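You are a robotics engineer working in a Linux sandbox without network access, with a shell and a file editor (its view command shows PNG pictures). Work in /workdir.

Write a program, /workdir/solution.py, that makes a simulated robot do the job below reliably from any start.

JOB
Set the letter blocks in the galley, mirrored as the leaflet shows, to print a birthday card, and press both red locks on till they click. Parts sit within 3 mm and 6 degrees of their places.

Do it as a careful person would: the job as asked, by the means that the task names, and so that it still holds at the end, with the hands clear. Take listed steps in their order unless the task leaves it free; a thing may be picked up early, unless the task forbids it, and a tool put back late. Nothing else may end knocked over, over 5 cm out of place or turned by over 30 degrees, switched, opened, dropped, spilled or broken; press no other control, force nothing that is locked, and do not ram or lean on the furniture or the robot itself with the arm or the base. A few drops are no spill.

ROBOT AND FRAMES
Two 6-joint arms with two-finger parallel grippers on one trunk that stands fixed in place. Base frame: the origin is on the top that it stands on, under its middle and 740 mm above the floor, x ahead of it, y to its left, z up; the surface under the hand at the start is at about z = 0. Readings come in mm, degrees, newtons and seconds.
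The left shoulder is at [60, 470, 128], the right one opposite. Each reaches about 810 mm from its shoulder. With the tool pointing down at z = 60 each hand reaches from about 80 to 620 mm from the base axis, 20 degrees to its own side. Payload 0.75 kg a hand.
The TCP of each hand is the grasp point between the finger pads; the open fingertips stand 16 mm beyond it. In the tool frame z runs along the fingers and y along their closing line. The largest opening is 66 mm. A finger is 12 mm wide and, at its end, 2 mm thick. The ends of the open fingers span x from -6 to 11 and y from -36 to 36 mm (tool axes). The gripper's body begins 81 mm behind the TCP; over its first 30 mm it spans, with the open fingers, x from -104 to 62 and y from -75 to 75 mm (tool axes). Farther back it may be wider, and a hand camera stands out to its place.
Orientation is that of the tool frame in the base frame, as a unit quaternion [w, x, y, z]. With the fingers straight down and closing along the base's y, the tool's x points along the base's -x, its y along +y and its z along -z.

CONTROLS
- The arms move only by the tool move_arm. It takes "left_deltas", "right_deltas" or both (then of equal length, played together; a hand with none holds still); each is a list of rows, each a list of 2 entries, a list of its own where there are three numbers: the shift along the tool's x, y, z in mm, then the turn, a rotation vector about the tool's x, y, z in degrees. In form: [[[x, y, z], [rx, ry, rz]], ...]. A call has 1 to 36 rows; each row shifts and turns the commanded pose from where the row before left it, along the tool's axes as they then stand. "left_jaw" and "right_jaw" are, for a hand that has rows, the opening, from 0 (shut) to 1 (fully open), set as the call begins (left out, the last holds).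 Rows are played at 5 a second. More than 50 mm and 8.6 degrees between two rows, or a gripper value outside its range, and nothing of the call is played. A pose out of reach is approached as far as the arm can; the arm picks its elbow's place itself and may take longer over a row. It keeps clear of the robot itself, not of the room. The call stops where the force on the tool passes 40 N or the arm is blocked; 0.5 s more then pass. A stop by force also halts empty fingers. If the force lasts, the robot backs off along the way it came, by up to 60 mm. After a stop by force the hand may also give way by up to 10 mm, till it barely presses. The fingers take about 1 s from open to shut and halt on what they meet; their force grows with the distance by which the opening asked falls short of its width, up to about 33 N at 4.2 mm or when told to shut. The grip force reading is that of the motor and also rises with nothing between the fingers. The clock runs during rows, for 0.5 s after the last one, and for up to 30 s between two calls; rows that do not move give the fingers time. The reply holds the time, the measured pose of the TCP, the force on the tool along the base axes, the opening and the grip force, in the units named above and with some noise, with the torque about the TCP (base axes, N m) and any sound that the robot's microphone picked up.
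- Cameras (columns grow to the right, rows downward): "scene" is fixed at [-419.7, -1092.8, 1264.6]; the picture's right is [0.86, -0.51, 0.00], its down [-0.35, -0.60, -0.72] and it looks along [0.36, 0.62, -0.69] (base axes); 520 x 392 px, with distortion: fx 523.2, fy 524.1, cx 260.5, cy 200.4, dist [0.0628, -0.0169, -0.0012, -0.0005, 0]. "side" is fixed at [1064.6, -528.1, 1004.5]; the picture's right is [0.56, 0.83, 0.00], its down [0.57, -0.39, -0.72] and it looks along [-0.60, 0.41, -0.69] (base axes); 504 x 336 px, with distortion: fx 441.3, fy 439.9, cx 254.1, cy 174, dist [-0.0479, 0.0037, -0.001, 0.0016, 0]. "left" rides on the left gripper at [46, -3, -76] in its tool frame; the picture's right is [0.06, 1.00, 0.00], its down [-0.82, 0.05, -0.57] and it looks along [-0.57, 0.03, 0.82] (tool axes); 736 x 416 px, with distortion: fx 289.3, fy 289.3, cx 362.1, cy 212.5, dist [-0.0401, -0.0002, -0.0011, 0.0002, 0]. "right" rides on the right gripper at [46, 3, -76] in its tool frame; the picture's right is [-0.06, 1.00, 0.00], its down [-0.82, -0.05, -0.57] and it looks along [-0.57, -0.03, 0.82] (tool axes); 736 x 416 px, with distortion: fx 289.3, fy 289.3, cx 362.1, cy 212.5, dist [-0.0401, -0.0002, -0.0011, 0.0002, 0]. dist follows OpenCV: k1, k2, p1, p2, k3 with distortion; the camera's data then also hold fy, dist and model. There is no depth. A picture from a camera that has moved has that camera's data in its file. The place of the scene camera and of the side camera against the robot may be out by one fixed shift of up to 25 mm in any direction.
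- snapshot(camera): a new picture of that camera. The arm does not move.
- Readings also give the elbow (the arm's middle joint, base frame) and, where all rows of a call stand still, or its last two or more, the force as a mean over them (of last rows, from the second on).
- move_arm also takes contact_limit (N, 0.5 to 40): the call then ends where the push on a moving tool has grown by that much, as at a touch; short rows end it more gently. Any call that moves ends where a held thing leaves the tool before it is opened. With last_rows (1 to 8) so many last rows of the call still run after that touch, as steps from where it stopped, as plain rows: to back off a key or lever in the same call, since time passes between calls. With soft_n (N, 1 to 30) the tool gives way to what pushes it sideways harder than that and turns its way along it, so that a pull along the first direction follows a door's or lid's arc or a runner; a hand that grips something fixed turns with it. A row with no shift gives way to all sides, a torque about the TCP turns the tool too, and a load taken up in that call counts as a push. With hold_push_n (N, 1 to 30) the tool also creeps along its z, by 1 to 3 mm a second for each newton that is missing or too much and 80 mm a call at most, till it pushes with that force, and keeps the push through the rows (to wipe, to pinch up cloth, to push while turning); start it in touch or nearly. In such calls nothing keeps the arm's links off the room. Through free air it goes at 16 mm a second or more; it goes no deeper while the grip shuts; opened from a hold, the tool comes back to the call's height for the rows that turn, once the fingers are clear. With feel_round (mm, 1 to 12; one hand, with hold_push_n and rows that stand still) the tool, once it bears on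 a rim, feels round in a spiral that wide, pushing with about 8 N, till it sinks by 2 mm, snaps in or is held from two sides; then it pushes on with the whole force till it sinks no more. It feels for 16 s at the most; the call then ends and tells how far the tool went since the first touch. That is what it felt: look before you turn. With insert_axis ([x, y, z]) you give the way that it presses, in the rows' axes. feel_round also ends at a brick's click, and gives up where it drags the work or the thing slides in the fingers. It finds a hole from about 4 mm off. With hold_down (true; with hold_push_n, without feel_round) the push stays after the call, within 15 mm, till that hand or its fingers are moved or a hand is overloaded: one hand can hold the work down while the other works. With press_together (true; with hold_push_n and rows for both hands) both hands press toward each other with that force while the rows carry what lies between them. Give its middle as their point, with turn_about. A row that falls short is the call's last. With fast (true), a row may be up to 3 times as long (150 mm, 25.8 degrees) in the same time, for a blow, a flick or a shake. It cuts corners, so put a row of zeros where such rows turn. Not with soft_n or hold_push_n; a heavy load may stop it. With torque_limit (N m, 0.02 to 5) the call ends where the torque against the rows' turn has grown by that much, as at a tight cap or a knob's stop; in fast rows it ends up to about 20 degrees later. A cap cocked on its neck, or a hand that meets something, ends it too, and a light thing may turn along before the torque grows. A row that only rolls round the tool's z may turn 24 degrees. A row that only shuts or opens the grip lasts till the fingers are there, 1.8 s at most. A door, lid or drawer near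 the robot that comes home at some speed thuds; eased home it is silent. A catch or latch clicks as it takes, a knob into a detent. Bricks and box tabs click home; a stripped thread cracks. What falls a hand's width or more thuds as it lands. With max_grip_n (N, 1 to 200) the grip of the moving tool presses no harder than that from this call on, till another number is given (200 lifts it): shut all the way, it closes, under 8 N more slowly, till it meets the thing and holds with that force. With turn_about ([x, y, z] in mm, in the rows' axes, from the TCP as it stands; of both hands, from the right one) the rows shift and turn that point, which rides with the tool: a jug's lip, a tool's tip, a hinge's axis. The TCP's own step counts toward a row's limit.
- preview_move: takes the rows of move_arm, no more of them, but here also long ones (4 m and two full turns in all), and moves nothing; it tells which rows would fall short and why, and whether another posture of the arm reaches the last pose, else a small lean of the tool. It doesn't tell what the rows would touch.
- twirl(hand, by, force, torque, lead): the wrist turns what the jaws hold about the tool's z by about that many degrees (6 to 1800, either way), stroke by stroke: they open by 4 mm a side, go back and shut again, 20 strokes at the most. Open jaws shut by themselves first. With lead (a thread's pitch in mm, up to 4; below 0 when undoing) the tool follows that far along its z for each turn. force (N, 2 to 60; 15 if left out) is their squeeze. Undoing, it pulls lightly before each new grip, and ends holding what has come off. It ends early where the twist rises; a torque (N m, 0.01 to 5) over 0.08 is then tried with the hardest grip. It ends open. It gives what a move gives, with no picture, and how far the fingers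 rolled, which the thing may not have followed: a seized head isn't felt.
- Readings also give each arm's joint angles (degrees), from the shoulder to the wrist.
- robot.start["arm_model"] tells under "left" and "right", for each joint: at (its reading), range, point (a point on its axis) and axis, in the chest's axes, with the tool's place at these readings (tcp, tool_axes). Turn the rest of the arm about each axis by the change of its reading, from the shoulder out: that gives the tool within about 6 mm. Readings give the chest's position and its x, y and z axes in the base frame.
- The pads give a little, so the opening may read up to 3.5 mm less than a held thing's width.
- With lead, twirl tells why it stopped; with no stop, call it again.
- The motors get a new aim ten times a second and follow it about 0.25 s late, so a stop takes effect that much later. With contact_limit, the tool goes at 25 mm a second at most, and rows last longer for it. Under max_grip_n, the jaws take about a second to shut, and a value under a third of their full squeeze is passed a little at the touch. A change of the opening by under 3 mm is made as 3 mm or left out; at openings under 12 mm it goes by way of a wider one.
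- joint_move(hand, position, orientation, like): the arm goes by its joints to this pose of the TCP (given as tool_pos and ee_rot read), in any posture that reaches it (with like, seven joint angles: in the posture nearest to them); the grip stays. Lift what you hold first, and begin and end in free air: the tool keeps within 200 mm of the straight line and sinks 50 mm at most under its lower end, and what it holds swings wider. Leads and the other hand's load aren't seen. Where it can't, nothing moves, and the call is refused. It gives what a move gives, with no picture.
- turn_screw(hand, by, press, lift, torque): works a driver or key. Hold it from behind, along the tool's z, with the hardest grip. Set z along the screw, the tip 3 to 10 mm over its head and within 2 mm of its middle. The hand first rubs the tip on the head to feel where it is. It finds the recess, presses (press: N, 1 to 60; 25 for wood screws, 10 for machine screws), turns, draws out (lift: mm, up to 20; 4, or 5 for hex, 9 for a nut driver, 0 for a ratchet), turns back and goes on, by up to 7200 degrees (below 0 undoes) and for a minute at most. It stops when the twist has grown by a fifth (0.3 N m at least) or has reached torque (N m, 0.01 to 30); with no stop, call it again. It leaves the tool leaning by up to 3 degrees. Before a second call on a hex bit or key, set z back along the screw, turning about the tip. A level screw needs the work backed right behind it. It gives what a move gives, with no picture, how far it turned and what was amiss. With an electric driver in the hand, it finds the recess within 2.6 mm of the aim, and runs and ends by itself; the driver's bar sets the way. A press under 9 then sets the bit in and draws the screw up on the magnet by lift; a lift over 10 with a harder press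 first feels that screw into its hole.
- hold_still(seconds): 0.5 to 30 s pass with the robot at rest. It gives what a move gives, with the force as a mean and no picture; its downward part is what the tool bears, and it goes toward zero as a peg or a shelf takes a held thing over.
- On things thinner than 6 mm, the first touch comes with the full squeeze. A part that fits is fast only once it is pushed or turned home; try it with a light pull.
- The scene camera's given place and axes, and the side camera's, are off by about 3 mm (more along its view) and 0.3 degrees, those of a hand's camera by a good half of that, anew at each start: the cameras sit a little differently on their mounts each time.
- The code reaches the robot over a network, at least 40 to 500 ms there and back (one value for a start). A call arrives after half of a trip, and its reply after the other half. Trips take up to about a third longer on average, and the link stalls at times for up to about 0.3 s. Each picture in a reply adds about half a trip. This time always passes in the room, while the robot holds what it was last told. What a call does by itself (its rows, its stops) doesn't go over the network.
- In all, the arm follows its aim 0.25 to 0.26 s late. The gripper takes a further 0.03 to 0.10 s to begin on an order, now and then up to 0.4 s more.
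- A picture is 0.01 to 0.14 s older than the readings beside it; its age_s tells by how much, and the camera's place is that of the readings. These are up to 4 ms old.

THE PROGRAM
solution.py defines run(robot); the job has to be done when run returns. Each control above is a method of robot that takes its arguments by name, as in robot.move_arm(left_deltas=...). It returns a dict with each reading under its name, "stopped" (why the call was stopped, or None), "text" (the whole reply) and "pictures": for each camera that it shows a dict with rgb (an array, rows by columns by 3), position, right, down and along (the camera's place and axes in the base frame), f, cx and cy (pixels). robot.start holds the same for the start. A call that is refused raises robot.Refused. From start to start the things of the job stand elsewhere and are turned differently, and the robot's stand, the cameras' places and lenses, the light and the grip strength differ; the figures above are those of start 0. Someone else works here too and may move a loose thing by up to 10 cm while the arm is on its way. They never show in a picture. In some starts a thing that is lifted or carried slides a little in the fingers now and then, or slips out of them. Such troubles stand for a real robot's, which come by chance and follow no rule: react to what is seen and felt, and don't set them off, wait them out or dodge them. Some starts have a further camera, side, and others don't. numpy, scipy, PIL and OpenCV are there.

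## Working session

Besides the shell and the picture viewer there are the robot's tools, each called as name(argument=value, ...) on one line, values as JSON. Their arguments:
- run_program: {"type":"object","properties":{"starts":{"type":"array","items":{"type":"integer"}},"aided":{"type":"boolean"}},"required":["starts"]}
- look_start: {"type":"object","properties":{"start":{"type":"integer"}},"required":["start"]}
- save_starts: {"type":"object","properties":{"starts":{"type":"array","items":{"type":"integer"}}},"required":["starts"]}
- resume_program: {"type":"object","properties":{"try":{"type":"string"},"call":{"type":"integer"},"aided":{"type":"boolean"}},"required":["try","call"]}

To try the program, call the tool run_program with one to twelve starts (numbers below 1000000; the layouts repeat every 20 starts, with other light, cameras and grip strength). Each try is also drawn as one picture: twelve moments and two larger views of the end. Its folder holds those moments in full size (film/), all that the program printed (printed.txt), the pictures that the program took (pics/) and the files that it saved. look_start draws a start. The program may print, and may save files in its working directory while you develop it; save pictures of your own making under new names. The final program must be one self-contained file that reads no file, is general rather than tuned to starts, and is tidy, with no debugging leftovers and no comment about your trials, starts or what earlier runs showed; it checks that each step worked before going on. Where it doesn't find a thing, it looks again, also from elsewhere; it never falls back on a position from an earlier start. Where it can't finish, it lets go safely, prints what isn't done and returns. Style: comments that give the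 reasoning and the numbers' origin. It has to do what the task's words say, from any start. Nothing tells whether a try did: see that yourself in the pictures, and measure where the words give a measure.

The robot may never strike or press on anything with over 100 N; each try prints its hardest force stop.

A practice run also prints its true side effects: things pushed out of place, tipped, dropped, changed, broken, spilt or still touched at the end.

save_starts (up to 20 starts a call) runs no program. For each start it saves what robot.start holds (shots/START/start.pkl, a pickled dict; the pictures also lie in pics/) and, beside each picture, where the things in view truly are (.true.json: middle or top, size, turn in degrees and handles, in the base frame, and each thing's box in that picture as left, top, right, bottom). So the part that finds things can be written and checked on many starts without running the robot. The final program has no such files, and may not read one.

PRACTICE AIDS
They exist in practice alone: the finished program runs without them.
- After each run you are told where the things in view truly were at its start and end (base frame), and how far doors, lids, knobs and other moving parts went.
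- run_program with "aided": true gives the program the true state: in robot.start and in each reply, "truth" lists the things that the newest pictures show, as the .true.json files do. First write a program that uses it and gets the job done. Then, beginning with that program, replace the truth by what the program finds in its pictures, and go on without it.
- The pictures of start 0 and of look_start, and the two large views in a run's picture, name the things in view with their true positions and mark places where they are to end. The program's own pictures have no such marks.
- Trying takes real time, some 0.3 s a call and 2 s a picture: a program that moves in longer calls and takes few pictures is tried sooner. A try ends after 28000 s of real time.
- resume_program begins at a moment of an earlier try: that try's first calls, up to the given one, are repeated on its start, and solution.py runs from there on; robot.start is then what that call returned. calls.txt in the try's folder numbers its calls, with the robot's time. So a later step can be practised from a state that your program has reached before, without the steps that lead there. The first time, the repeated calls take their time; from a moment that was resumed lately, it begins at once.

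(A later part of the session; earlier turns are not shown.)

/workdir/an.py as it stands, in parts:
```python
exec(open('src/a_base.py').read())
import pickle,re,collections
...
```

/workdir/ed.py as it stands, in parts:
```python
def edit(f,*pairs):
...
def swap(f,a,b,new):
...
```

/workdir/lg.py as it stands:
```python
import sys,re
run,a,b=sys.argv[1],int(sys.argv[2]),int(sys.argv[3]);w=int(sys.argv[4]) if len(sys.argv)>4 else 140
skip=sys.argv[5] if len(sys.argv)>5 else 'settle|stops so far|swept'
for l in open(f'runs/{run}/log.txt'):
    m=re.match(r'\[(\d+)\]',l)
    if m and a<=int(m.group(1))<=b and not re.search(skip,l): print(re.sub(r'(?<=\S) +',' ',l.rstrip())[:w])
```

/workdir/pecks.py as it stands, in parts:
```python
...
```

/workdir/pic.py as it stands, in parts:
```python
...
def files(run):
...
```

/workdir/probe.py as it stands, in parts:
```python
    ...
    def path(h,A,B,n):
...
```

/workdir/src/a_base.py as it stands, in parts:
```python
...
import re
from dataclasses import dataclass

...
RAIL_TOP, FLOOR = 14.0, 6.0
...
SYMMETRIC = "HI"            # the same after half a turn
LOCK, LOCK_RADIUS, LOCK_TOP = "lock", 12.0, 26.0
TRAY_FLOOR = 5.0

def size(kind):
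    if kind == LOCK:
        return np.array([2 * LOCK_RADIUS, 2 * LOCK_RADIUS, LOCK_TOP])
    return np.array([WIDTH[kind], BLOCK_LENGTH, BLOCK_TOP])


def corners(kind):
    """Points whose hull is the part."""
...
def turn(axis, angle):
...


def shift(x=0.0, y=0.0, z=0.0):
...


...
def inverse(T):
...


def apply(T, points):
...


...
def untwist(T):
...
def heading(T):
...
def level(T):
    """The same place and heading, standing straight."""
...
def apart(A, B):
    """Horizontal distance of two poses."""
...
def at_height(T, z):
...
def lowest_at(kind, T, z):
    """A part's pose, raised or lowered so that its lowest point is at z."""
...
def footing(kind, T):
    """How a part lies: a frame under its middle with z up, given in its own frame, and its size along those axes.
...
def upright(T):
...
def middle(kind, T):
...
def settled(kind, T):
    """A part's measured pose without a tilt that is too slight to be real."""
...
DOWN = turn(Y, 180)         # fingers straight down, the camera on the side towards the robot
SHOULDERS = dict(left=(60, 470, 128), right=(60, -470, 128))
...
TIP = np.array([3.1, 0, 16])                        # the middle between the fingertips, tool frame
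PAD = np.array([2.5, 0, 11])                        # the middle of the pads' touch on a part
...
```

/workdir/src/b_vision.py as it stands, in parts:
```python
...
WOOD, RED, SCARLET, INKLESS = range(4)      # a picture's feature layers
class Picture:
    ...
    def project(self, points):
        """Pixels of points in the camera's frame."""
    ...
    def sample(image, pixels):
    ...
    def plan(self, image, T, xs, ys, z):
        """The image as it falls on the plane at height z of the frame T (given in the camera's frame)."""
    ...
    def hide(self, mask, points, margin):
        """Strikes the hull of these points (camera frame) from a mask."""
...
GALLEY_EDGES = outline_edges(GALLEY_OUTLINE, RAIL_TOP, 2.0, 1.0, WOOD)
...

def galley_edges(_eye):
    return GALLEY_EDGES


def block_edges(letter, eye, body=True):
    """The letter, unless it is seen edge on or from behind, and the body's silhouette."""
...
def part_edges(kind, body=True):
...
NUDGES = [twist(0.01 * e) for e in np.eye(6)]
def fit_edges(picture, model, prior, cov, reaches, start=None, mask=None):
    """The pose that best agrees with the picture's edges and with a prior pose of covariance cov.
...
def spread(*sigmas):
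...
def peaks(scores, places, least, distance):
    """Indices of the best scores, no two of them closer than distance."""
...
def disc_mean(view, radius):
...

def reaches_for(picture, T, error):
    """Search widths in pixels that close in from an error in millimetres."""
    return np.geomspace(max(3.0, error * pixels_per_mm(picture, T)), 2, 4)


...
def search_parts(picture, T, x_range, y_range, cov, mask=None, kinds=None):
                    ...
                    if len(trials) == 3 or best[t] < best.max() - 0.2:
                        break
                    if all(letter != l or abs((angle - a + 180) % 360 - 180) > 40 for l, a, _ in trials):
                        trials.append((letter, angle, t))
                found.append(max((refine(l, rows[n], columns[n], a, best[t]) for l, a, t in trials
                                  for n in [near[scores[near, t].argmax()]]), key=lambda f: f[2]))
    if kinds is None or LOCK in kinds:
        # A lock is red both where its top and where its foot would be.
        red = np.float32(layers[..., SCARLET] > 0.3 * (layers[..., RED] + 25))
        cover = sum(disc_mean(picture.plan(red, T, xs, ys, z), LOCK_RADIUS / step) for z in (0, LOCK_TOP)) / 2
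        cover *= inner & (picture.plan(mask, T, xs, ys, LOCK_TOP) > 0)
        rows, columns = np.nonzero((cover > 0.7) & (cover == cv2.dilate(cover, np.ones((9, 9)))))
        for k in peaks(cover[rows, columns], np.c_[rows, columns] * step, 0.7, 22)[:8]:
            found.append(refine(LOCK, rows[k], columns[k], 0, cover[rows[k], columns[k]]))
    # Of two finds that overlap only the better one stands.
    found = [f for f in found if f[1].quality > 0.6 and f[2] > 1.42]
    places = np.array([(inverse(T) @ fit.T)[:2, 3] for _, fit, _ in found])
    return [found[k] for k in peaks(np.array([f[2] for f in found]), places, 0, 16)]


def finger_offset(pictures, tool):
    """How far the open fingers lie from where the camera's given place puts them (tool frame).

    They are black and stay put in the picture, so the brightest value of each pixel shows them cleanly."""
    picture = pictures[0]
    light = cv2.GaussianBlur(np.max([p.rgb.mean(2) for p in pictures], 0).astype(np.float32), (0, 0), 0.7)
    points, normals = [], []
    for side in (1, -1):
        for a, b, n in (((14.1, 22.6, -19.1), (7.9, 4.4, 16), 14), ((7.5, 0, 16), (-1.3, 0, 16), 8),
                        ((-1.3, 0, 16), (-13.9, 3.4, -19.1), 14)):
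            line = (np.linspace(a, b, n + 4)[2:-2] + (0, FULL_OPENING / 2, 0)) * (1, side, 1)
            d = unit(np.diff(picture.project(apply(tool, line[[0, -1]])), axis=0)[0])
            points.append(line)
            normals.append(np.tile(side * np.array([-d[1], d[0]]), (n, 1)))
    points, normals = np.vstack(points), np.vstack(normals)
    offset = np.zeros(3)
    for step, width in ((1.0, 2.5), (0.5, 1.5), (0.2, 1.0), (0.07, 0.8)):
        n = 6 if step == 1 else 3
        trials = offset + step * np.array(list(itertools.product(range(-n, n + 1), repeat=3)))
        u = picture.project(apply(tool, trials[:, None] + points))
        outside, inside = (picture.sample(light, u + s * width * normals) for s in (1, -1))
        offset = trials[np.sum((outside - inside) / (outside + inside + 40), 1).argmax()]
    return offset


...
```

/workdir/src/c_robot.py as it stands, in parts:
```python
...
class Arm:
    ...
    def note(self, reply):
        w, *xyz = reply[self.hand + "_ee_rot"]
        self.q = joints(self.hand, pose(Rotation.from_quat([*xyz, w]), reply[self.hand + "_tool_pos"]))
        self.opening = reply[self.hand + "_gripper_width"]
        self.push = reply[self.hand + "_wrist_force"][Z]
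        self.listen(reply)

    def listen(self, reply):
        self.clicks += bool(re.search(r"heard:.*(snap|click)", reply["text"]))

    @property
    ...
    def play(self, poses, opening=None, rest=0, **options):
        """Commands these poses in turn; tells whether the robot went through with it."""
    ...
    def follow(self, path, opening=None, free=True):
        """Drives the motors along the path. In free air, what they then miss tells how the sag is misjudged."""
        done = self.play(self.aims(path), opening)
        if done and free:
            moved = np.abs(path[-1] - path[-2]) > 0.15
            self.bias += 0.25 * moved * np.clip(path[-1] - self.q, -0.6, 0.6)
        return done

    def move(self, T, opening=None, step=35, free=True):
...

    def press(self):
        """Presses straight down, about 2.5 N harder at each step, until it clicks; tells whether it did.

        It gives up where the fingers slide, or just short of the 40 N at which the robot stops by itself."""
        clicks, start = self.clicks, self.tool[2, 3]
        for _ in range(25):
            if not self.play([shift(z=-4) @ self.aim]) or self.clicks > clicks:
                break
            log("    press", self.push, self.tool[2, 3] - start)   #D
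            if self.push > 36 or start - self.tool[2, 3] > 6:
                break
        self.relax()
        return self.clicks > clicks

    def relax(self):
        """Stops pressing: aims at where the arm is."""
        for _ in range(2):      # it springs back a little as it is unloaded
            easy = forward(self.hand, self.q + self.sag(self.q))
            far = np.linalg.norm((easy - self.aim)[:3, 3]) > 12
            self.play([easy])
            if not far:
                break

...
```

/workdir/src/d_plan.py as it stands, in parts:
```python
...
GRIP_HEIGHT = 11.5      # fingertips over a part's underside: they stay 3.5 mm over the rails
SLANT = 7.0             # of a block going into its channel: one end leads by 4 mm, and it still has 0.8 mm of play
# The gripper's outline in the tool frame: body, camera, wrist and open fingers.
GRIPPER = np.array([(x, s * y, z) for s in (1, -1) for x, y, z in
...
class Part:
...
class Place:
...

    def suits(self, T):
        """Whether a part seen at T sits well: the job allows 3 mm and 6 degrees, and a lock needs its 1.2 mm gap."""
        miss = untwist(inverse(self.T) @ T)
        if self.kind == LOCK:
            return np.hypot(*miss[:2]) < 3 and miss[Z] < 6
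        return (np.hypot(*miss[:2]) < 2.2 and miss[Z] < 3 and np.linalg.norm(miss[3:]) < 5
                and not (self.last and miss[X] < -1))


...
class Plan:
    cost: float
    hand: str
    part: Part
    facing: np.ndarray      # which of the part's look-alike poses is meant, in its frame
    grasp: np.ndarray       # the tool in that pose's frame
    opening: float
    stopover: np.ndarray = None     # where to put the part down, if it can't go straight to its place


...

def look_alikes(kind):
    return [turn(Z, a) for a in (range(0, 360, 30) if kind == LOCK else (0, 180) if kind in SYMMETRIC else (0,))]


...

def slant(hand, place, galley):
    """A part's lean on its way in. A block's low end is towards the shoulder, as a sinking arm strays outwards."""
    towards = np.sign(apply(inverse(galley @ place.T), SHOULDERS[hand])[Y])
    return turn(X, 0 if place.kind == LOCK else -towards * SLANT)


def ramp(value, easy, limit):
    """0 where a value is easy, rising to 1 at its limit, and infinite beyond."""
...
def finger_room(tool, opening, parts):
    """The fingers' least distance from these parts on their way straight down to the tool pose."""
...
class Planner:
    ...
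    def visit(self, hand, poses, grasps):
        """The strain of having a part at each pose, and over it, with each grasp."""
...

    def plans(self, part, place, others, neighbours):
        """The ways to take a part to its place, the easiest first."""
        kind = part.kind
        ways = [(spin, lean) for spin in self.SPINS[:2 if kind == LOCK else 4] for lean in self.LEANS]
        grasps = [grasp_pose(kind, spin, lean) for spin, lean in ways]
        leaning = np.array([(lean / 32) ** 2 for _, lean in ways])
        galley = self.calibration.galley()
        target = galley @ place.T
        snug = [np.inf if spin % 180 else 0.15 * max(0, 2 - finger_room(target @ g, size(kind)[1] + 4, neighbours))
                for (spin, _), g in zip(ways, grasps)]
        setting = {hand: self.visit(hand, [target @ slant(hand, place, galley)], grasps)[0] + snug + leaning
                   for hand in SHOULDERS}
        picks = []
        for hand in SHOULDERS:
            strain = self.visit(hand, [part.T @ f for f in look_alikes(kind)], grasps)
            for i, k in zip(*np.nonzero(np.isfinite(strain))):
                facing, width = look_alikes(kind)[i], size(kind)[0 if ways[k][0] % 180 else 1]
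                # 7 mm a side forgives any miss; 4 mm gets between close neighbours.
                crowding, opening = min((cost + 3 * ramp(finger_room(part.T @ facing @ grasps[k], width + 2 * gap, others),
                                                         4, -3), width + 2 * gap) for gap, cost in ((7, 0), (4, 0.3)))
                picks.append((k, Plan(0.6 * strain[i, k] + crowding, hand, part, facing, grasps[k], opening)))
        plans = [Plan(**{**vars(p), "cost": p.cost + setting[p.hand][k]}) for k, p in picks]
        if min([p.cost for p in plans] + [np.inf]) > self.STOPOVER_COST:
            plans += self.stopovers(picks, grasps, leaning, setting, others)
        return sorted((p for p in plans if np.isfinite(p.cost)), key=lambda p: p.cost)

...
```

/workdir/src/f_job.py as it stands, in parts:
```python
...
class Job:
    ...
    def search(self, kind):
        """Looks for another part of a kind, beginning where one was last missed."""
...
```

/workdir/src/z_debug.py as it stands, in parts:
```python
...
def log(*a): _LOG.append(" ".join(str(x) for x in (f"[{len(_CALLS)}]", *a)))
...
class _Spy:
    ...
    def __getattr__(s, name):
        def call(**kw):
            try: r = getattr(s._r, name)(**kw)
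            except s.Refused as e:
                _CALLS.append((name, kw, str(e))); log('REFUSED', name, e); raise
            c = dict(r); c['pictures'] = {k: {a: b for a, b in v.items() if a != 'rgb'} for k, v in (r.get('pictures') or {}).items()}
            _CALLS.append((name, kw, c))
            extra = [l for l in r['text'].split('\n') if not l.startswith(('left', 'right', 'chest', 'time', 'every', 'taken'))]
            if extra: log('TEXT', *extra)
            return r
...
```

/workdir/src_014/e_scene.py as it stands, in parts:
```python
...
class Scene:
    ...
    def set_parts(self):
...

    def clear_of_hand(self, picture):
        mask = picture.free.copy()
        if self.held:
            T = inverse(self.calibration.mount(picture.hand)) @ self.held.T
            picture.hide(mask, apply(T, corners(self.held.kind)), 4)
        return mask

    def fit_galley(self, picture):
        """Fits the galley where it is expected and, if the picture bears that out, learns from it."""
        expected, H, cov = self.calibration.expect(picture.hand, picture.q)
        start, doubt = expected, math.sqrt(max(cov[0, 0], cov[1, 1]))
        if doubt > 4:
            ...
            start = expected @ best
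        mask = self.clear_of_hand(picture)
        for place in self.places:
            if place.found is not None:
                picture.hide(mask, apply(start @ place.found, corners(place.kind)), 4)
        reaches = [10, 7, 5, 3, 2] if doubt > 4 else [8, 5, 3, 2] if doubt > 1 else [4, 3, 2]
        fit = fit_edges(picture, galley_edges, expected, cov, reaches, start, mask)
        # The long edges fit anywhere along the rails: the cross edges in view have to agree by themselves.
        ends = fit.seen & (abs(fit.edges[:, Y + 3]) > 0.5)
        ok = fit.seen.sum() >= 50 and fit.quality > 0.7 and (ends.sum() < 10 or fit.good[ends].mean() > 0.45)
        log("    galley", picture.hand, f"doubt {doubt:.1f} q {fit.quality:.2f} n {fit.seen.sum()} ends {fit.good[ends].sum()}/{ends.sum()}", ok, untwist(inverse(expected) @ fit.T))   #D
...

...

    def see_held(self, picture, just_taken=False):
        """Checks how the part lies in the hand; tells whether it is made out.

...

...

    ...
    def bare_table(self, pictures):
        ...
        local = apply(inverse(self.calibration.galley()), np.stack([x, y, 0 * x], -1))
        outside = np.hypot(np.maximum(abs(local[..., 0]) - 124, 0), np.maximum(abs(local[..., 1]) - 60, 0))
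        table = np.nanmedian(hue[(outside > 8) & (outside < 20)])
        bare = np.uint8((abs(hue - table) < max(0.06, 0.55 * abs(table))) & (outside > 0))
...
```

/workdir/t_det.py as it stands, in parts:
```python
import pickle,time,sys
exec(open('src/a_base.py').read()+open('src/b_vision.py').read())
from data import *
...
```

```bash
cd /workdir && python3 trace.py 015_start26 200 218 | sed 's/  */ /g' | cut -c1-190; python3 pecks.py 015_start26 | cut -c1-200
```

```text
200 want [-3.6 4. 14.1] got [-4.7 7.5 25.4] dq [ 0. -1.36 0. 0.2 0.27 -0.27] err [ 0.1 1.1 -0.5 -0.2 0.3 0.1] F [-0.5, 4.7, 27.2]
201 want [-3.6 4. 14.1] got [-5. 7.5 25.6] dq [ 0.14 -0.24 2. -0.44 -2.31 0.62] err [ 0.2 0.8 -1. -0.4 1.1 0.1] F [-0.7, -0.4, 32.2]
202 want [-3.6 4. 20.6] got [-4.9 7.4 25.6] dq [ 0. -0.57 0. 0.06 0.75 0.07] err [ 0.1 0.4 -0.3 -0.2 -0.3 0. ] F [-3.0, 9.1, 19.9]
203 want [-3.6 4. 17.6] got [-5. 7.5 25.5] dq [ 0. -0.94 0. 0.06 0.55 0.06] err [ 0. 0.6 -0.6 -0. 0.2 -0.1] F [-5.3, 11.2, 23.1]
 dipped 4 -1.0 [-5.02 7.52 23.4 0.16 -0.55 0.1 ]
 peck [-4.83 7.73 23.25 -0.03 -0.6 0.07]
207 want [-3.6 4. 14.1] got [-5.1 7.7 25.3] dq [-0.22 -0.09 2.2 0.46 -2.57 -0.06] err [ 0.2 0.8 -0.9 -0.4 0.8 0.1] F [1.2, -0.5, 32.5]
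208 want [-3.6 4. 14.1] got [-5. 7.8 25.6] dq [ 0. -1.33 0. 0.04 0.45 0.13] err [ 0.1 1.3 -0.1 -0.3 -0.2 0.3] F [-5.6, 13.1, 27.2]
209 want [-3.6 4. 14.1] got [-5.2 7.9 25.5] dq [ 0. -1.36 0. 0.08 0.46 -0.15] err [ 0. 1.2 -0.3 -0.1 -0.1 -0.1] F [-1.9, 9.0, 29.0]
210 want [-3.6 4. 14.1] got [-5.3 7.9 25.4] dq [ 0. -1.35 0. 0.04 0.49 0.08] err [-0. 1.1 -0.4 0. 0. -0.3] F [-4.5, 13.3, 29.0]
211 want [-3.6 4. 20.4] got [-5.2 7.8 25.4] dq [ 0. -0.57 0. 0.03 0.88 0.12] err [ 0.1 0.4 -0.4 -0.3 -0.3 0.2] F [-3.0, 8.1, 22.7]
212 want [-3.6 4. 17.4] got [-5.2 7.8 25.6] dq [-0.39 0.16 1.88 0.84 -1.92 -0.45] err [ 0.2 0.7 -0.4 -0.6 -0.1 0.3] F [1.7, -2.7, 23.6]
 dipped 4 -1.0 [-5.22 7.83 23.55 1.34 -0.04 0.2 ]
 peck [-5.44 7.75 23.6 1.26 0.05 0.21]
215 want [-3.6 5. 14.1] got [-5.5 7.9 25.7] dq [ 0. -1.39 0. -0.19 0.22 0.28] err [ 0.1 1.2 -0.4 -0. 0.3 -0.1] F [-6.1, 14.0, 31.0]
216 want [-3.6 5. 14.1] got [-5.7 7.9 25.5] dq [ 0. -1.4 0. -0.19 0.26 0.19] err [ 0.2 1.1 -0.5 -0.3 0.4 0.3] F [-6.0, 15.6, 32.8]
 STOPPED stopped in row 4 (left hand): the force on the tool passed its limit at 43 N (the readings are from after the stop); the commanded pose is now the measured one []
217 want [-3.6 5. 14.1] got [-5.7 8.1 25.8] dq [-0.6 -0.58 1.3 1.15 -1.57 -0.86] err [ 0.2 0.9 -0.9 -0.3 1. 0. ] F [0.5, -2.3, 3.1]
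218 want [-3.6 5. 14.1] got [-5.9 8. 25.4] dq [ 0. -1.4 0. -0.2 0.34 0.32] err [ 0.3 0.9 -0.7 -0.3 0.6 0. ] F [-4.7, 11.3, 20.8]
{'left': (array([-66., 53., 79., -6., 57., -64.]), array([ 0.06, -2.13, 0.65, -0.01, 0.12, 0.07])), 'right': (array([ 21., 101., 103., -5., 89., 19.]), array([-0.05, 0.14, 0.15, -0.04, 0.06,
015_start26
[73]Hr: d(-4.8 4.9) w(-2.4 4.2) w(0.8 3.1) w(0.8 2.3) P(-3.4 -0.2 0.9) s(-0.7) s(-0.8) s(0.0) | -0.1 0.4 1.1
[110]Al: d(3.4 6.4) w(2.1 5.5) w(1.5 5.5) w(0.1 3.6) w(0.5 2.6) P(-4.7 0.7 1.7) s(-4.9) s(-4.8) s(-5.5) s(-5.0) s(-4.9) | -4.2 -0.1 0.5
[164]Al: d(7.3 18.5) P(-5.8 6.9 22.4) d(7.4 19.6) P(-4.0 7.0 23.3) d(7.5 23.4) P(-4.8 7.7 23.2) d(7.8 23.6) P(-5.4 7.8 23.6) d(7.8 23.6) P(-5.8 7.8 23.4) d(7.7 23.7) P(-6.2 8.0 23.4)  !the block doesn
[244]Al: d(4.4 5.1) w(1.9 4.8) w(0.1 2.0) P(-3.9 0.6 1.9) s(-2.9) s(-2.9) s(-2.9) s(-1.8) s(-1.4) | -1.3 0.3 0.4
[291]Pr: d(-4.4 5.0) w(-1.5 3.9) w(0.6 2.6) P(-5.1 -0.4 0.5) s(-4.8) s(-4.2) s(-0.7) s(0.2) | 1.3 0.1 0.2
[330]Pr: d(-4.3 5.1) w(-1.4 4.3) w(0.4 3.5) w(0.5 3.3) w(0.4 1.2) P(-1.1 -0.2 1.6) s(0.8) | 1.1 0.4 0.1
[363]Yl: d(3.6 4.5) w(3.1 4.4) w(0.4 2.8) P(-3.1 0.7 -0.2) s(-0.3) s(-0.3) s(1.0) | 0.4 -0.3 0.6
[399]Br: d(-4.4 5.5) w(-2.3 4.8) w(-0.9 4.6) w(0.1 3.3) w(0.6 3.2) w(1.8 1.2) P(-3.9 -0.4 1.1) s(-3.9) s(-3.6) s(-3.9) s(-4.0) s(-4.0) | -2.4 0.4 1.0
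[448]Ir: d(-4.5 5.8) w(-2.7 5.4) w(-1.4 5.3) w(0.4 2.9) P(-4.1 -0.3 0.8) s(-1.6) s(-1.6) s(0.3) | 0.2 0.5 1.1
[485]Rl: d(3.7 3.4) w(2.2 3.2) w(1.4 3.4) w(0.2 1.9) P(-3.6 0.6 1.8) s(-2.0) s(-1.8) s(0.6) | 0.1 -0.5 0.1
[522]Tl: d(4.9 6.9) w(2.7 6.6) w(1.5 6.7) w(0.1 5.4) w(0.3 5.1) w(-0.2 4.9) w(-0.7 5.5) P(-4.9 1.0 2.7) s(-4.0) s(-4.0) s(-3.7) s(-3.6) s(-3.0) | -2.2 -0.1 0.4
[575]Hl: d(3.9 5.5) w(2.8 5.3) w(1.5 5.5) w(-0.2 4.8) w(-0.1 4.1) w(-0.2 3.8) w(-0.6 4.0) P(-4.5 0.8 2.1) s(-3.7) s(-3.1) s(-1.7) s(-2.1) s(-2.0) | -3.2 0.1 1.5
[630]Hl: d(4.8 6.1) w(2.9 5.8) w(0.1 4.8) w(0.5 4.1) w(0.3 3.9) w(0.5 4.5) w(-0.4 4.7) P(-6.0 0.8 1.4) s(-5.4) s(-4.2) s(-3.1) s(-1.8) s(0.8) | -0.1 -0.3 1.4
[676]Dr: d(-5.9 5.4) w(-1.6 5.3) w(-0.9 4.5) w(0.8 3.3) w(0.7 3.2) w(0.6 1.5) P(-3.3 -0.6 1.7) s(-3.0) s(-2.2) s(1.1) | 0.5 0.1 0.9
[715]Al:  !the part isn't where it was
[830]Al:  !the part isn't where it was
[940]Al: d(4.6 4.5) w(2.7 4.2) w(0.3 2.8) P(-2.6 0.8 2.5) s(-1.6) s(-0.4) s(-0.7) s(0.9) | 0.7 -0.1 0.3
[979]Yl: d(4.5 5.3) w(2.7 4.7) w(0.3 3.2) w(0.5 1.3) P(-2.1 0.5 0.8) s(0.4) | 0.4 -0.2 0.6
[1015]tr:  !the part isn't where it was| 0.4 -0.0 0.6
[1028]tr: P(-0.5 -0.3 1.1) | -0.1 -0.2 3.3
[1077]tl: P(-0.6 0.6 0.1) | -0.8 -0.3 3.1
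```

```bash
cd /workdir && python3 lg.py 015_start26 715 725 130 ; python3 lg.py 015_start26 826 840 130;  python3 lg.py 015_start26 936 945 130; python3 lg.py 015_start26 1015 1126 130 'settle|stops so|swept|galley (l|r)|letter|held'; grep -m1 parts runs/015_start26/log.txt | cut -c1-700; python3 pic.py 015_start26 719 835 1020 1075
```

```text
[715] galley right doubt 1.4 q 1.00 n 206 ends 18/18 True [-0.06 0.04 0.23 0.04 0.02 -0.02]
[715] set D, letter 6 of BIRTHDAY q 1.00 seen 1.00 [ 0.54 0.15 0.86 0.23 -0.63 0.09]
[715] set H, letter 5 of BIRTHDAY q 0.98 seen 1.00 [ 0.66 -0.28 1.1 0.22 -0.87 -0.02]
[715] == A, letter 7 of BIRTHDAY left cost 0.06 lean 8 open 48 [157.03 210.24 6.84]
[720] SETBACK the part isn't where it was
[830] == A, letter 7 of BIRTHDAY left cost 0.07 lean 8 open 48 [155.96 204.46 -1.29]
[833] SETBACK the part isn't where it was
[940] == A, letter 7 of BIRTHDAY left cost 0.20 lean 8 open 48 [155.59 204.44 -0.27]
[943] part A [ 8.44 -0.14 6.58 0.6 -27.31 0.72] z 6.3 score 1.68
[945] part A [ 0.35 0.84 -0.82 0.41 0.28 0.02] z 5.8 score 1.61
[1015] == the lock of HAPPY right cost 0.63 lean 16 open 38 [ 206.59 -265.35 0.68]
[1020] SETBACK the part isn't where it was
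[1028] == the lock of HAPPY right cost 0.62 lean 16 open 38 [ 260.41 -292.11 1.25]
[1033] part lock [ 0.61 -0.49 1.85 -0.26 -0.55 0. ] z 3.1 score 1.82
[1035] part lock [-0.38 -0. -0.27 0.05 0.11 0. ] z 2.8 score 1.83
[1038] gripped 22.6 24.0
[1040] in hand [-0.07 0.84 1.95 -0.03 -1.37 -0. ]
[1054] peck [0. 0.] [-0.46 -0.31 1.13 0.17 -0.26 -0.04]
[1055] press 12.9 -0.1974012212554328
[1056] press 16.9 -0.22669777310301242
[1057] press 21.6 -0.5564059270840858
[1058] press 23.4 -0.6934926247817259
[1059] press 28.1 -0.8180230223618707
[1060] press 31.8 -0.8474234729654313
[1061] press 33.7 -1.1052418812715814
[1062] STOPPED stopped in row 1 (right hand): the force on the tool passed its limit at 42 N (the readings are from after the stop
[1064] clicked True
[1069] set the lock of HAPPY q 1.00 seen 1.00 [-0.07 -0.23 3.29 -0.1 -0.58 -0.43]
[1074] set the lock of HAPPY q 0.74 seen 1.00 [ 0.9 -0.72 1.9 -0.21 0.29 -0.43]
[1077] == the lock of BIRTHDAY left cost 0.26 lean 8 open 38 [186.82 379.58 1.61]
[1080] part lock [ 0.88 -2.86 3.6 -0.12 -0.21 -0. ] z 5.2 score 1.71
[1082] part lock [0.19 0.16 0.22 0.14 0.43 0. ] z 5.4 score 1.62
[1087] gripped 22.9 24.0
[1089] in hand [ 0.76 0.35 0.89 -0.2 -0.69 -0. ]
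[1106] peck [0. 0.] [-0.57 0.57 0.13 0.39 0.27 0.1 ]
[1107] press 14.6 -0.033056908060984824
[1110] clicked True
[1115] set the lock of BIRTHDAY q 0.92 seen 1.00 [-0.76 -0.27 3.06 0.23 -0.79 0.08]
[1118] set the lock of HAPPY q 0.75 seen 1.00 [ 1.26 -0.68 2.62 -0.09 0.23 -0.43]
[1121] set the lock of BIRTHDAY q 0.63 seen 1.00 [ 1.07 -0.41 1.72 -0.15 0.19 0.08]
[1124] set the lock of BIRTHDAY q 0.80 seen 1.00 [-1.29 -0.24 3.25 0.36 -0.38 0.08]
[73] parts A[285. 336.   5.]/-25/1.60 Y[270. 448.   4.]/145/1.59 T[217. 445.   5.]/15/1.50 Y[409. 332.   3.]/-165/1.55 H[324. 273.   7.]/117/1.54 R[226. 287.   4.]/-30/1.62 A[158. 200.   0.]/94/1.56 lock[189. 381.   3.]/0/1.49 I[ 242. -357.   -1.]/146/1.45 D[ 287. -225.    3.]/125/1.62 P[ 411. -343.    0.]/142/1.63 B[ 408. -242.   -1.]/-147/1.60 H[411. -86.  -0.]/167/1.56 P[ 211. -105.    2.]/144/1.56 lock[ 206. -265.    1.]/0/1.65
```

View /workdir/v/p.png

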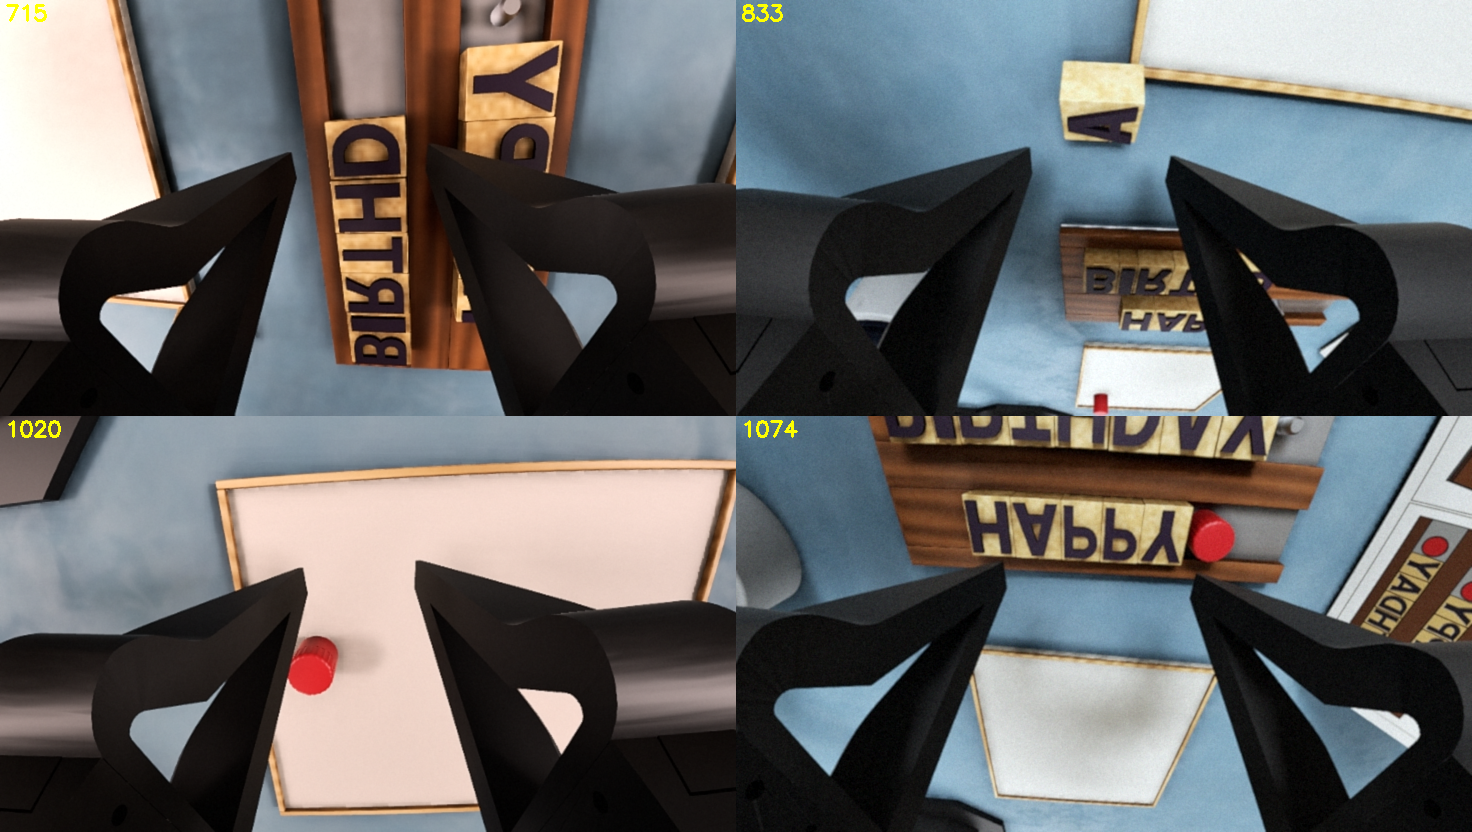

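```bash
cd /workdir && grep -E "^\[(106[0-4]|110[7-9])\] TEXT" runs/015_start26/log.txt | cut -c1-420; ls runs/015_start26/; grep -h "press " runs/01[345]*/log.txt | awk '{print $1,$3}' | tr '\n' ' ' | cut -c1-900; python3 - <<'EOF'
import cv2,numpy as np
from pic import files
F=files('015_start28');im=cv2.imread(F[693])[:,:,::-1]
print(im[135,370],im[140,360],im[125,380],im[100,372],im[75,372],im[135,420])
EOF
```

```text
[1060] TEXT stops so far: 3, the hardest at 43 N
[1061] TEXT stops so far: 3, the hardest at 43 N
[1062] TEXT heard: snap stops so far: 4, the hardest at 43 N stopped in row 1 (right hand): the force on the tool passed its limit at 42 N (the readings are from after the stop); the commanded pose is now the measured one
[1063] TEXT heard: pop stops so far: 4, the hardest at 43 N
[1064] TEXT stops so far: 4, the hardest at 43 N
[1107] TEXT stops so far: 4, the hardest at 43 N
[1108] TEXT heard: snap stops so far: 4, the hardest at 43 N
[1109] TEXT stops so far: 4, the hardest at 43 N
calls.txt
dbg_bare.png
film
film.png
log.pkl
log.txt
pics
printed.txt
solution.py
[730] 16.6 [731] 21.2 [770] 15.4 [747] 13.6 [787] 13.0 [788] 16.6 [789] 19.2 [619] 15.4 [620] 20.8 [662] 11.1 [663] 14.6 [664] 17.6 [665] 20.8 [666] 23.5 [796] 10.9 [797] 17.5 [798] 20.8 [799] 24.1 [800] 24.4 [801] 28.2 [843] 14.5 [844] 19.9 [615] 14.3 [616] 18.1 [655] 13.6 [656] 16.4 [657] 18.6 [1055] 12.9 [1056] 16.9 [1057] 21.6 [1058] 23.4 [1059] 28.1 [1060] 31.8 [1061] 33.7 [1107] 14.6 
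[234 185 183] [243 203 203] [226 145 142] [152  33  31] [137  27  24] [251 251 245]
```

```bash
cd /workdir && rm -rf src_015 && cp -r src src_015 && cat > p.py <<'EOF'
from ed import *
# ---- robot
edit('c_robot.py','''        self.clicks += bool(re.search(r"heard:.*(snap|click)", reply["text"]))
''','''        """Counts the clicks; a pop is a lock coming off again."""
        for heard in re.findall(r"heard:.*", reply["text"]):
            self.clicks += len(re.findall("snap|click", heard)) - heard.count("pop")
''',
'''        if done and free:
            moved = np.abs(path[-1] - path[-2]) > 0.15
            self.bias += 0.25 * moved * np.clip(path[-1] - self.q, -0.6, 0.6)
''','''        if done and free:
            moved = np.abs(path[-1] - path[-2]) > 0.15
            # Kept small, so that it can't wind up against something in the way.
            self.bias = np.clip(self.bias + 0.25 * moved * np.clip(path[-1] - self.q, -0.6, 0.6), -0.6, 0.6)
''')
swap('c_robot.py','    def press(self):','    def relax(self):','''    def press(self):
        """Presses straight down, about 2.5 N harder at each step, until it clicks.

        It gives up where the tool sinks away, or at the 40 N at which the robot stops by itself."""
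        clicks, start = self.clicks, self.tool[2, 3]
        for _ in range(25):
            if not self.play([shift(z=-4) @ self.aim]) or self.clicks > clicks or start - self.tool[2, 3] > 8:
                break
            log("    press", self.push, self.tool[2, 3] - start)   #D
        self.relax()

''')
edit('c_robot.py','''        self.push = reply[self.hand + "_wrist_force"][Z]
''','''        self.push = reply[self.hand + "_wrist_force"][Z]   #D
''')
edit('z_debug.py',"'every', 'taken'))","'every', 'taken', 'stops so far'))")

# ---- vision
edit('b_vision.py','''        red = np.float32(layers[..., SCARLET] > 0.3 * (layers[..., RED] + 25))
        cover = sum(disc_mean(picture.plan(red, T, xs, ys, z), LOCK_RADIUS / step) for z in (0, LOCK_TOP)) / 2
''','''        red = lock_red(layers)
        cover = sum(disc_mean(picture.plan(red, T, xs, ys, z), LOCK_RADIUS / step) for z in (0, LOCK_TOP)) / 2
''',
'''def reaches_for(picture, T, error):''','''def lock_red(layers):
    """1 for full red; the lamp's glare turns it pink, which counts for less."""
    redness = layers[..., SCARLET] / (layers[..., RED] + 25)
    return np.float32(np.where(redness > 0.3, 1, 0.6 * (redness > 0.12)))


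def reaches_for(picture, T, error):''',
'''def finger_offset(pictures, tool):''','''def colour_cover(picture, kind, T, xs, ys, mask):
    """Where a part's colour fills a patch too wide for a tray's rim, at half a part's height over the frame T."""
    r, g, b = cv2.split(cv2.GaussianBlur(picture.rgb.astype(np.float32), (0, 0), 1))
    coloured = lock_red(picture.layers) == 1 if kind == LOCK else (r - b > 0.2 * (r + 10)) & (g - b > 0.58 * (r - b))
    view, step = picture.plan(np.float32(coloured) * mask, T, xs, ys, 12), xs[1] - xs[0]
    return disc_mean(view, 18 / step) * (cv2.dilate(disc_mean(view, 6 / step), np.ones((7, 7))) > 0.9)


def ways_to_lie(kind):
    """A part's poses on each of its faces at every 15 degrees, with its middle at the origin."""
    faces = [turn(X, angle) for angle in (0, 90, 180)]
    if kind != LOCK:
        faces += [turn(X, 270), turn(Y, 90), turn(Y, 270)]
    return [turn(Z, angle) @ face @ shift(z=-size(kind)[Z] / 2) for face in faces
            for angle in range(0, 1 if kind == LOCK and abs(face[Z, Z]) > 0.5 else 360, 15)]


def fit_lying(picture, kind, T, error, mask):
    """The fit of a part that lies on any face, from a pose that may be off by about this error."""
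    about = shift(z=-size(kind)[Z] / 2)
    to_part = np.stack([untwist(inverse(about) @ nudge @ about) / 0.01 for nudge in NUDGES], 1)
    cov = to_part @ spread(*[error] * 3, *[1.5 * error] * 3) @ to_part.T
    return fit_edges(picture, part_edges(kind), T, cov, reaches_for(picture, T, error), mask=mask)


def finger_offset(pictures, tool):''')

# ---- scene
swap('e_scene.py','        mask = self.clear_of_hand(picture)\n        for place in self.places:','        reaches = [10, 7','''        mask = self.clear_of_hand(picture)
        edges = self.landmarks(picture, start, mask)
''')
edit('e_scene.py','fit = fit_edges(picture, galley_edges, expected, cov, reaches, start, mask)','fit = fit_edges(picture, lambda _: edges, expected, cov, reaches, start, mask)',
'''    def fit_galley(self, picture):''','''    def landmarks(self, picture, T, mask):
        """The edges to fit the galley by, given its pose in the camera's frame: those that no part hides.

        From as low as a part is set, few of them are left. Then the letters of a finished line stand in."""
        bare = mask.copy()
        for place in self.places:
            if place.found is not None:
                picture.hide(bare, apply(T @ place.found, corners(place.kind)), 4)
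        edges = [GALLEY_EDGES[picture.sample(bare, picture.project(apply(T, GALLEY_EDGES[:, :3]))) > 0]]
        for place in self.places:
            if self.held and place.kind != LOCK and all(p.done for p in self.line(place) if p.kind != LOCK):
                block = at_height(level(place.found), FLOOR)
                rows = block_edges(place.kind, inverse(T @ block)[:3, 3], body=False)[::4]
                edges.append(np.c_[apply(block, rows[:, :3]), rows[:, 3:6] @ block[:3, :3].T,
                                   rows[:, 6:9] @ block[:3, :3].T, rows[:, 9]])
        return np.vstack(edges)

    def fit_galley(self, picture):''',
'''    def clear_of_hand(self, picture):''','''    def line(self, place):
        return [p for p in self.places if p.T[Y, 3] == place.T[Y, 3]]

    def lacking(self):
        """The kinds of which fewer parts are known than are still needed."""
        needed = [place.kind for place in self.places if place.found is None]
        return [kind for kind in dict.fromkeys(needed) if needed.count(kind) > sum(p.kind == kind for p in self.parts)]

    def in_the_way(self):
        """The loose parts in or on the galley, from its open end on."""
        local = {part: (inverse(self.galley) @ middle(part.kind, part.T))[:2, 3] for part in self.parts}
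        return sorted((part for part, xy in local.items() if off_galley(xy) == 0), key=lambda part: local[part][X])

    def clear_of_hand(self, picture):''',
'''        ok = fit.seen.sum() >= 50 and''','''        ok = fit.seen.sum() >= 35 and''',
'''    def see_held(self, picture, just_taken=False):''','''    def clear_of_parts(self, picture):
        mask = picture.free.copy()
        for part in self.parts + self.set_parts():
            picture.hide(mask, apply(inverse(self.camera(picture)) @ part.T, corners(part.kind)), 5)
        return mask

    def odd_spots(self, picture, kind, leaflet):
        """Places with the colour of a kind of part that no known part accounts for."""
        camera = self.camera(picture)
        span = np.arange(-camera[Z, 3], camera[Z, 3], 2)
        xs, ys = camera[X, 3] + span, camera[Y, 3] + span
        cover = colour_cover(picture, kind, inverse(camera), xs, ys, self.clear_of_parts(picture))
        x, y = np.meshgrid(xs, ys)
        spots = np.stack([x, y], -1)[(cover > 0.25) & (x < leaflet[0] + leaflet[1] * y) & (x > 60)]
        scores = cover[(cover > 0.25) & (x < leaflet[0] + leaflet[1] * y) & (x > 60)]
        return spots[peaks(scores, spots, 0, 40)][:3]

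    def make_out(self, pictures, kind, spot):
        """Adds the part near a spot to the list, however it lies, if these pictures from all round bear one out."""
        views = [(picture, inverse(self.camera(picture)), self.clear_of_parts(picture)) for picture in pictures]
        xs, ys = (np.arange(-50, 50, 2.0) + c for c in spot)
        cover = sum(colour_cover(picture, kind, base, xs, ys, mask) for picture, base, mask in views)
        row, column = np.unravel_index(cover[10:-10, 10:-10].argmax(), (30, 30))
        floor = RAIL_TOP - 4 if off_galley(apply(inverse(self.galley), (*spot, 0))) == 0 else TRAY_FLOOR / 2
        best = 0, None
        for T in ways_to_lie(kind):
            T, good, seen = lowest_at(kind, shift(xs[10 + column], ys[10 + row]) @ T, floor), 0, 0
            for error, (picture, base, mask) in zip([6] + [3] * 9, views + views[:1]):
                fit = fit_lying(picture, kind, base @ T, error, mask)
                T, good, seen = inverse(base) @ fit.T, good + fit.good.sum(), seen + max(fit.seen.sum(), 40)
                if good < 0.3 * seen:
                    break
            if good > 0.65 * seen and 2 * good - seen > best[0]:
                best = 2 * good - seen, T
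                log("    lying", kind, good, seen, T[:3, 3], T[2, :3], heading(T))   #D
        if best[0]:
            self.parts.append(Part(kind, best[1], 2.0))

    def see_lying(self, picture, part):
        """Measures a part that isn't upright anew; returns it, or None if it isn't there."""
        camera = self.camera(picture)
        fit = fit_lying(picture, part.kind, inverse(camera) @ settled(part.kind, part.T), 3, self.clear_of_parts(picture))
        log("    see lying", f"q {fit.quality:.2f}", untwist(inverse(part.T) @ camera @ fit.T))   #D
        if fit.quality < 0.55:
            return None
        self.parts.append(Part(part.kind, camera @ fit.T, part.score))
        return self.parts[-1]

    def see_held(self, picture, just_taken=False):''',
'''        outside = np.hypot(np.maximum(abs(local[..., 0]) - 124, 0), np.maximum(abs(local[..., 1]) - 60, 0))
''','''        outside = off_galley(local)
''')
edit('b_vision.py','''def galley_edges(_eye):
    return GALLEY_EDGES


''','')
edit('a_base.py','''def size(kind):''','''def off_galley(points):
    """How far points in the galley's frame lie outside its outline."""
    return np.linalg.norm(np.maximum(abs(points[..., :2]) - (124, 60), 0), axis=-1)


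def size(kind):''')

# ---- planner
edit('d_plan.py','''# The gripper's outline in''','''# A lying part is taken with the tool leaning one way and put down with it leaning the other; the last 18 degrees
# it falls by itself. The gripper's body may lean 32 degrees and its camera 40 before they come as low as other parts.
TIPPING, TIPPING_WAYS = 72, [(0, 32), (180, -40)]
# The gripper's outline in''',
'''    def suits(self, T):
        """Whether a part seen at T sits well: the job allows 3 mm and 6 degrees, and a lock needs its 1.2 mm gap."""
        miss = untwist(inverse(self.T) @ T)
        if self.kind == LOCK:
            return np.hypot(*miss[:2]) < 3 and miss[Z] < 6
''','''    def suits(self, T, for_now=False):
        """Whether a part seen at T sits well: the job allows 3 mm and 6 degrees, and a lock needs its 1.2 mm gap.

        For now a block may be short of its place, if another comes after it and pushes it up."""
        miss = untwist(inverse(self.T) @ T)
        if self.kind == LOCK:
            return np.hypot(*miss[:2]) < 3 and miss[Z] < 6
        if for_now and not self.last and -6 < miss[X] < 0:
            miss[X] = 0
''',
'''    grasp: np.ndarray       # the tool in that pose's frame
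    opening: float
    stopover: np.ndarray = None     # where to put the part down, if it can't go straight to its place
''','''    grasp: np.ndarray       # the tool in the frame of that pose's footing
    opening: float
    stopover: np.ndarray = None     # where to put the part down, if it can't go straight to its place
    tipped: bool = False            # whether it is turned onto another face there
''')
swap('d_plan.py','def look_alikes(kind):','def slant(','''def look_alikes(part):
    if not upright(part.T):
        return [np.eye(4)]
    return [turn(Z, a) for a in (range(0, 360, 30) if part.kind == LOCK else (0, 180) if part.kind in SYMMETRIC else (0,))]


def grasp_pose(part, spin, lean):
    """The tool in the frame of a part's footing. Unspun, it holds a block by its ends, with the fingers over the rails.

    Leaning about the closing line keeps the part upright. The I is narrower than a finger and is held
    off-centre, away from its neighbour. A lying part is held at its middle, or as low as the fingertips can go."""
    tool = turn(Z, spin) @ turn(Y, lean) @ DOWN
    if not upright(part.T):
        return shift(z=max(footing(part.kind, part.T)[1][Z] / 2, 9.5)) @ tool @ shift(*-PAD)
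    return shift(-2.0 if part.kind == "I" and spin % 180 == 0 else 0, 0, GRIP_HEIGHT) @ tool @ shift(*-TIP)


def tipped_foot(kind, foot):
    """In a part's frame: the level frame under it once it is tipped from this footing towards the next."""
    return inverse(lowest_at(kind, turn(Y, -TIPPING) @ inverse(foot), 0))


''')
swap('d_plan.py','    def plans(self, part, place, others, neighbours):',None,'''    def open_spots(self, others):
        """Poses on the bare table that are clear of the galley and of the other parts as they stand now."""
        to_galley = inverse(self.calibration.galley())
        return [shift(x, y) @ turn(Z, angle) for x, y in self.free_spots
                if off_galley(apply(to_galley, (x, y, 0))) > 30 and all(apart(shift(x, y), p.T) > 60 for p in others)
                for angle in range(0, 360, 30)]

    def plans(self, part, place, others, neighbours):
        """The ways to bring a part nearer to its place, or with no place out of the way; the easiest first."""
        kind, standing = part.kind, upright(part.T)
        foot, extent = footing(kind, part.T)
        ways = [(spin, lean) for spin in self.SPINS[:2 if kind == LOCK else 4] for lean in self.LEANS]
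        ways += [way for way in TIPPING_WAYS if not standing and way not in ways]
        grasps = [grasp_pose(part, spin, lean) for spin, lean in ways]
        leaning = np.array([(lean / 32) ** 2 for _, lean in ways])
        picks = []
        for hand in SHOULDERS:
            strain = self.visit(hand, [part.T @ f @ foot for f in look_alikes(part)], grasps)
            for i, k in zip(*np.nonzero(np.isfinite(strain))):
                facing, width = look_alikes(part)[i], extent[X if ways[k][0] % 180 else Y]
                tool = part.T @ facing @ foot @ grasps[k]
                # 7 mm a side forgives any miss; 4 mm gets between close neighbours.
                crowding, opening = min((cost + 3 * ramp(finger_room(tool, width + 2 * gap, others), 4, -3), width + 2 * gap)
                                        for gap, cost in ((7, 0), (4, 0.3)))
                picks.append((k, Plan(0.6 * strain[i, k] + crowding, hand, part, facing, grasps[k], opening)))
        spots, plans = self.open_spots(others), []
        ending = {hand: np.zeros(len(ways)) for hand in SHOULDERS}      # the cost of the last leg with each grasp
        if standing and place:
            galley = self.calibration.galley()
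            target = galley @ place.T
            snug = [np.inf if spin % 180 else 0.15 * max(0, 2 - finger_room(target @ g, extent[Y] + 4, neighbours))
                    for (spin, _), g in zip(ways, grasps)]
            ending = {hand: self.visit(hand, [target @ slant(hand, place, galley)], grasps)[0] + snug + leaning
                      for hand in SHOULDERS}
            plans = [replace(p, cost=p.cost + ending[p.hand][k]) for k, p in picks]
        elif not standing and spots:
            there = {hand: self.visit(hand, spots, [inverse(tipped_foot(kind, foot)) @ foot @ g for g in grasps])
                     + [0 if way in TIPPING_WAYS else np.inf for way in ways] for hand in SHOULDERS}
            ending = {hand: there[hand].min(0) for hand in SHOULDERS}
            plans = [replace(p, cost=p.cost + ending[p.hand][k], stopover=spots[there[p.hand][:, k].argmin()], tipped=True)
                     for k, p in picks]
        if spots and min([p.cost for p in plans] + [np.inf]) > self.STOPOVER_COST:
            # By way of the bare table, to be taken again the other way round or by the other hand.
            there = {hand: 0.6 * self.visit(hand, spots, grasps) for hand in SHOULDERS}
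            onward = np.min([(there[hand] + ending[hand]).min(1) for hand in SHOULDERS], 0)
            for k, p in picks:
                rest = there[p.hand][:, k] + onward
                plans.append(replace(p, cost=p.cost + 0.5 * leaning[k] + rest.min() + self.STOPOVER_COST,
                                     stopover=spots[rest.argmin()]))
        return sorted((p for p in plans if np.isfinite(p.cost)), key=lambda p: p.cost)
''')
edit('a_base.py','from dataclasses import dataclass','from dataclasses import dataclass, replace')
EOF
python3 p.py && grep -n "look_alikes\|grasp_pose\|taken_from\|lost_at" src/f_job.py t_plan.py | cut -c1-110
```

```text
src/f_job.py:11:        self.taken_from = None      # where the held part stood
src/f_job.py:12:        self.lost_at = np.eye(4)    # where a part was last missed
src/f_job.py:140:        near = self.lost_at
src/f_job.py:206:            self.lost_at = part.T
src/f_job.py:221:                now = min((settled(part.kind, part.T) @ f for f in look_alikes(part.kind)),
src/f_job.py:241:        self.taken_from = level(meant)
src/f_job.py:273:        self.lost_at = arm.tool @ held.T
src/f_job.py:275:            self.scene.parts.append(Part(held.kind, level(self.lost_at)))
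src/f_job.py:416:            self.lost_at = scene.galley @ place.found
src/f_job.py:417:            scene.parts.append(Part(place.kind, self.lost_at))
src/f_job.py:445:                return self.put_down(arm, self.taken_from)
src/f_job.py:451:            self.lost_at, self.scene.held = arm.tool, None
```

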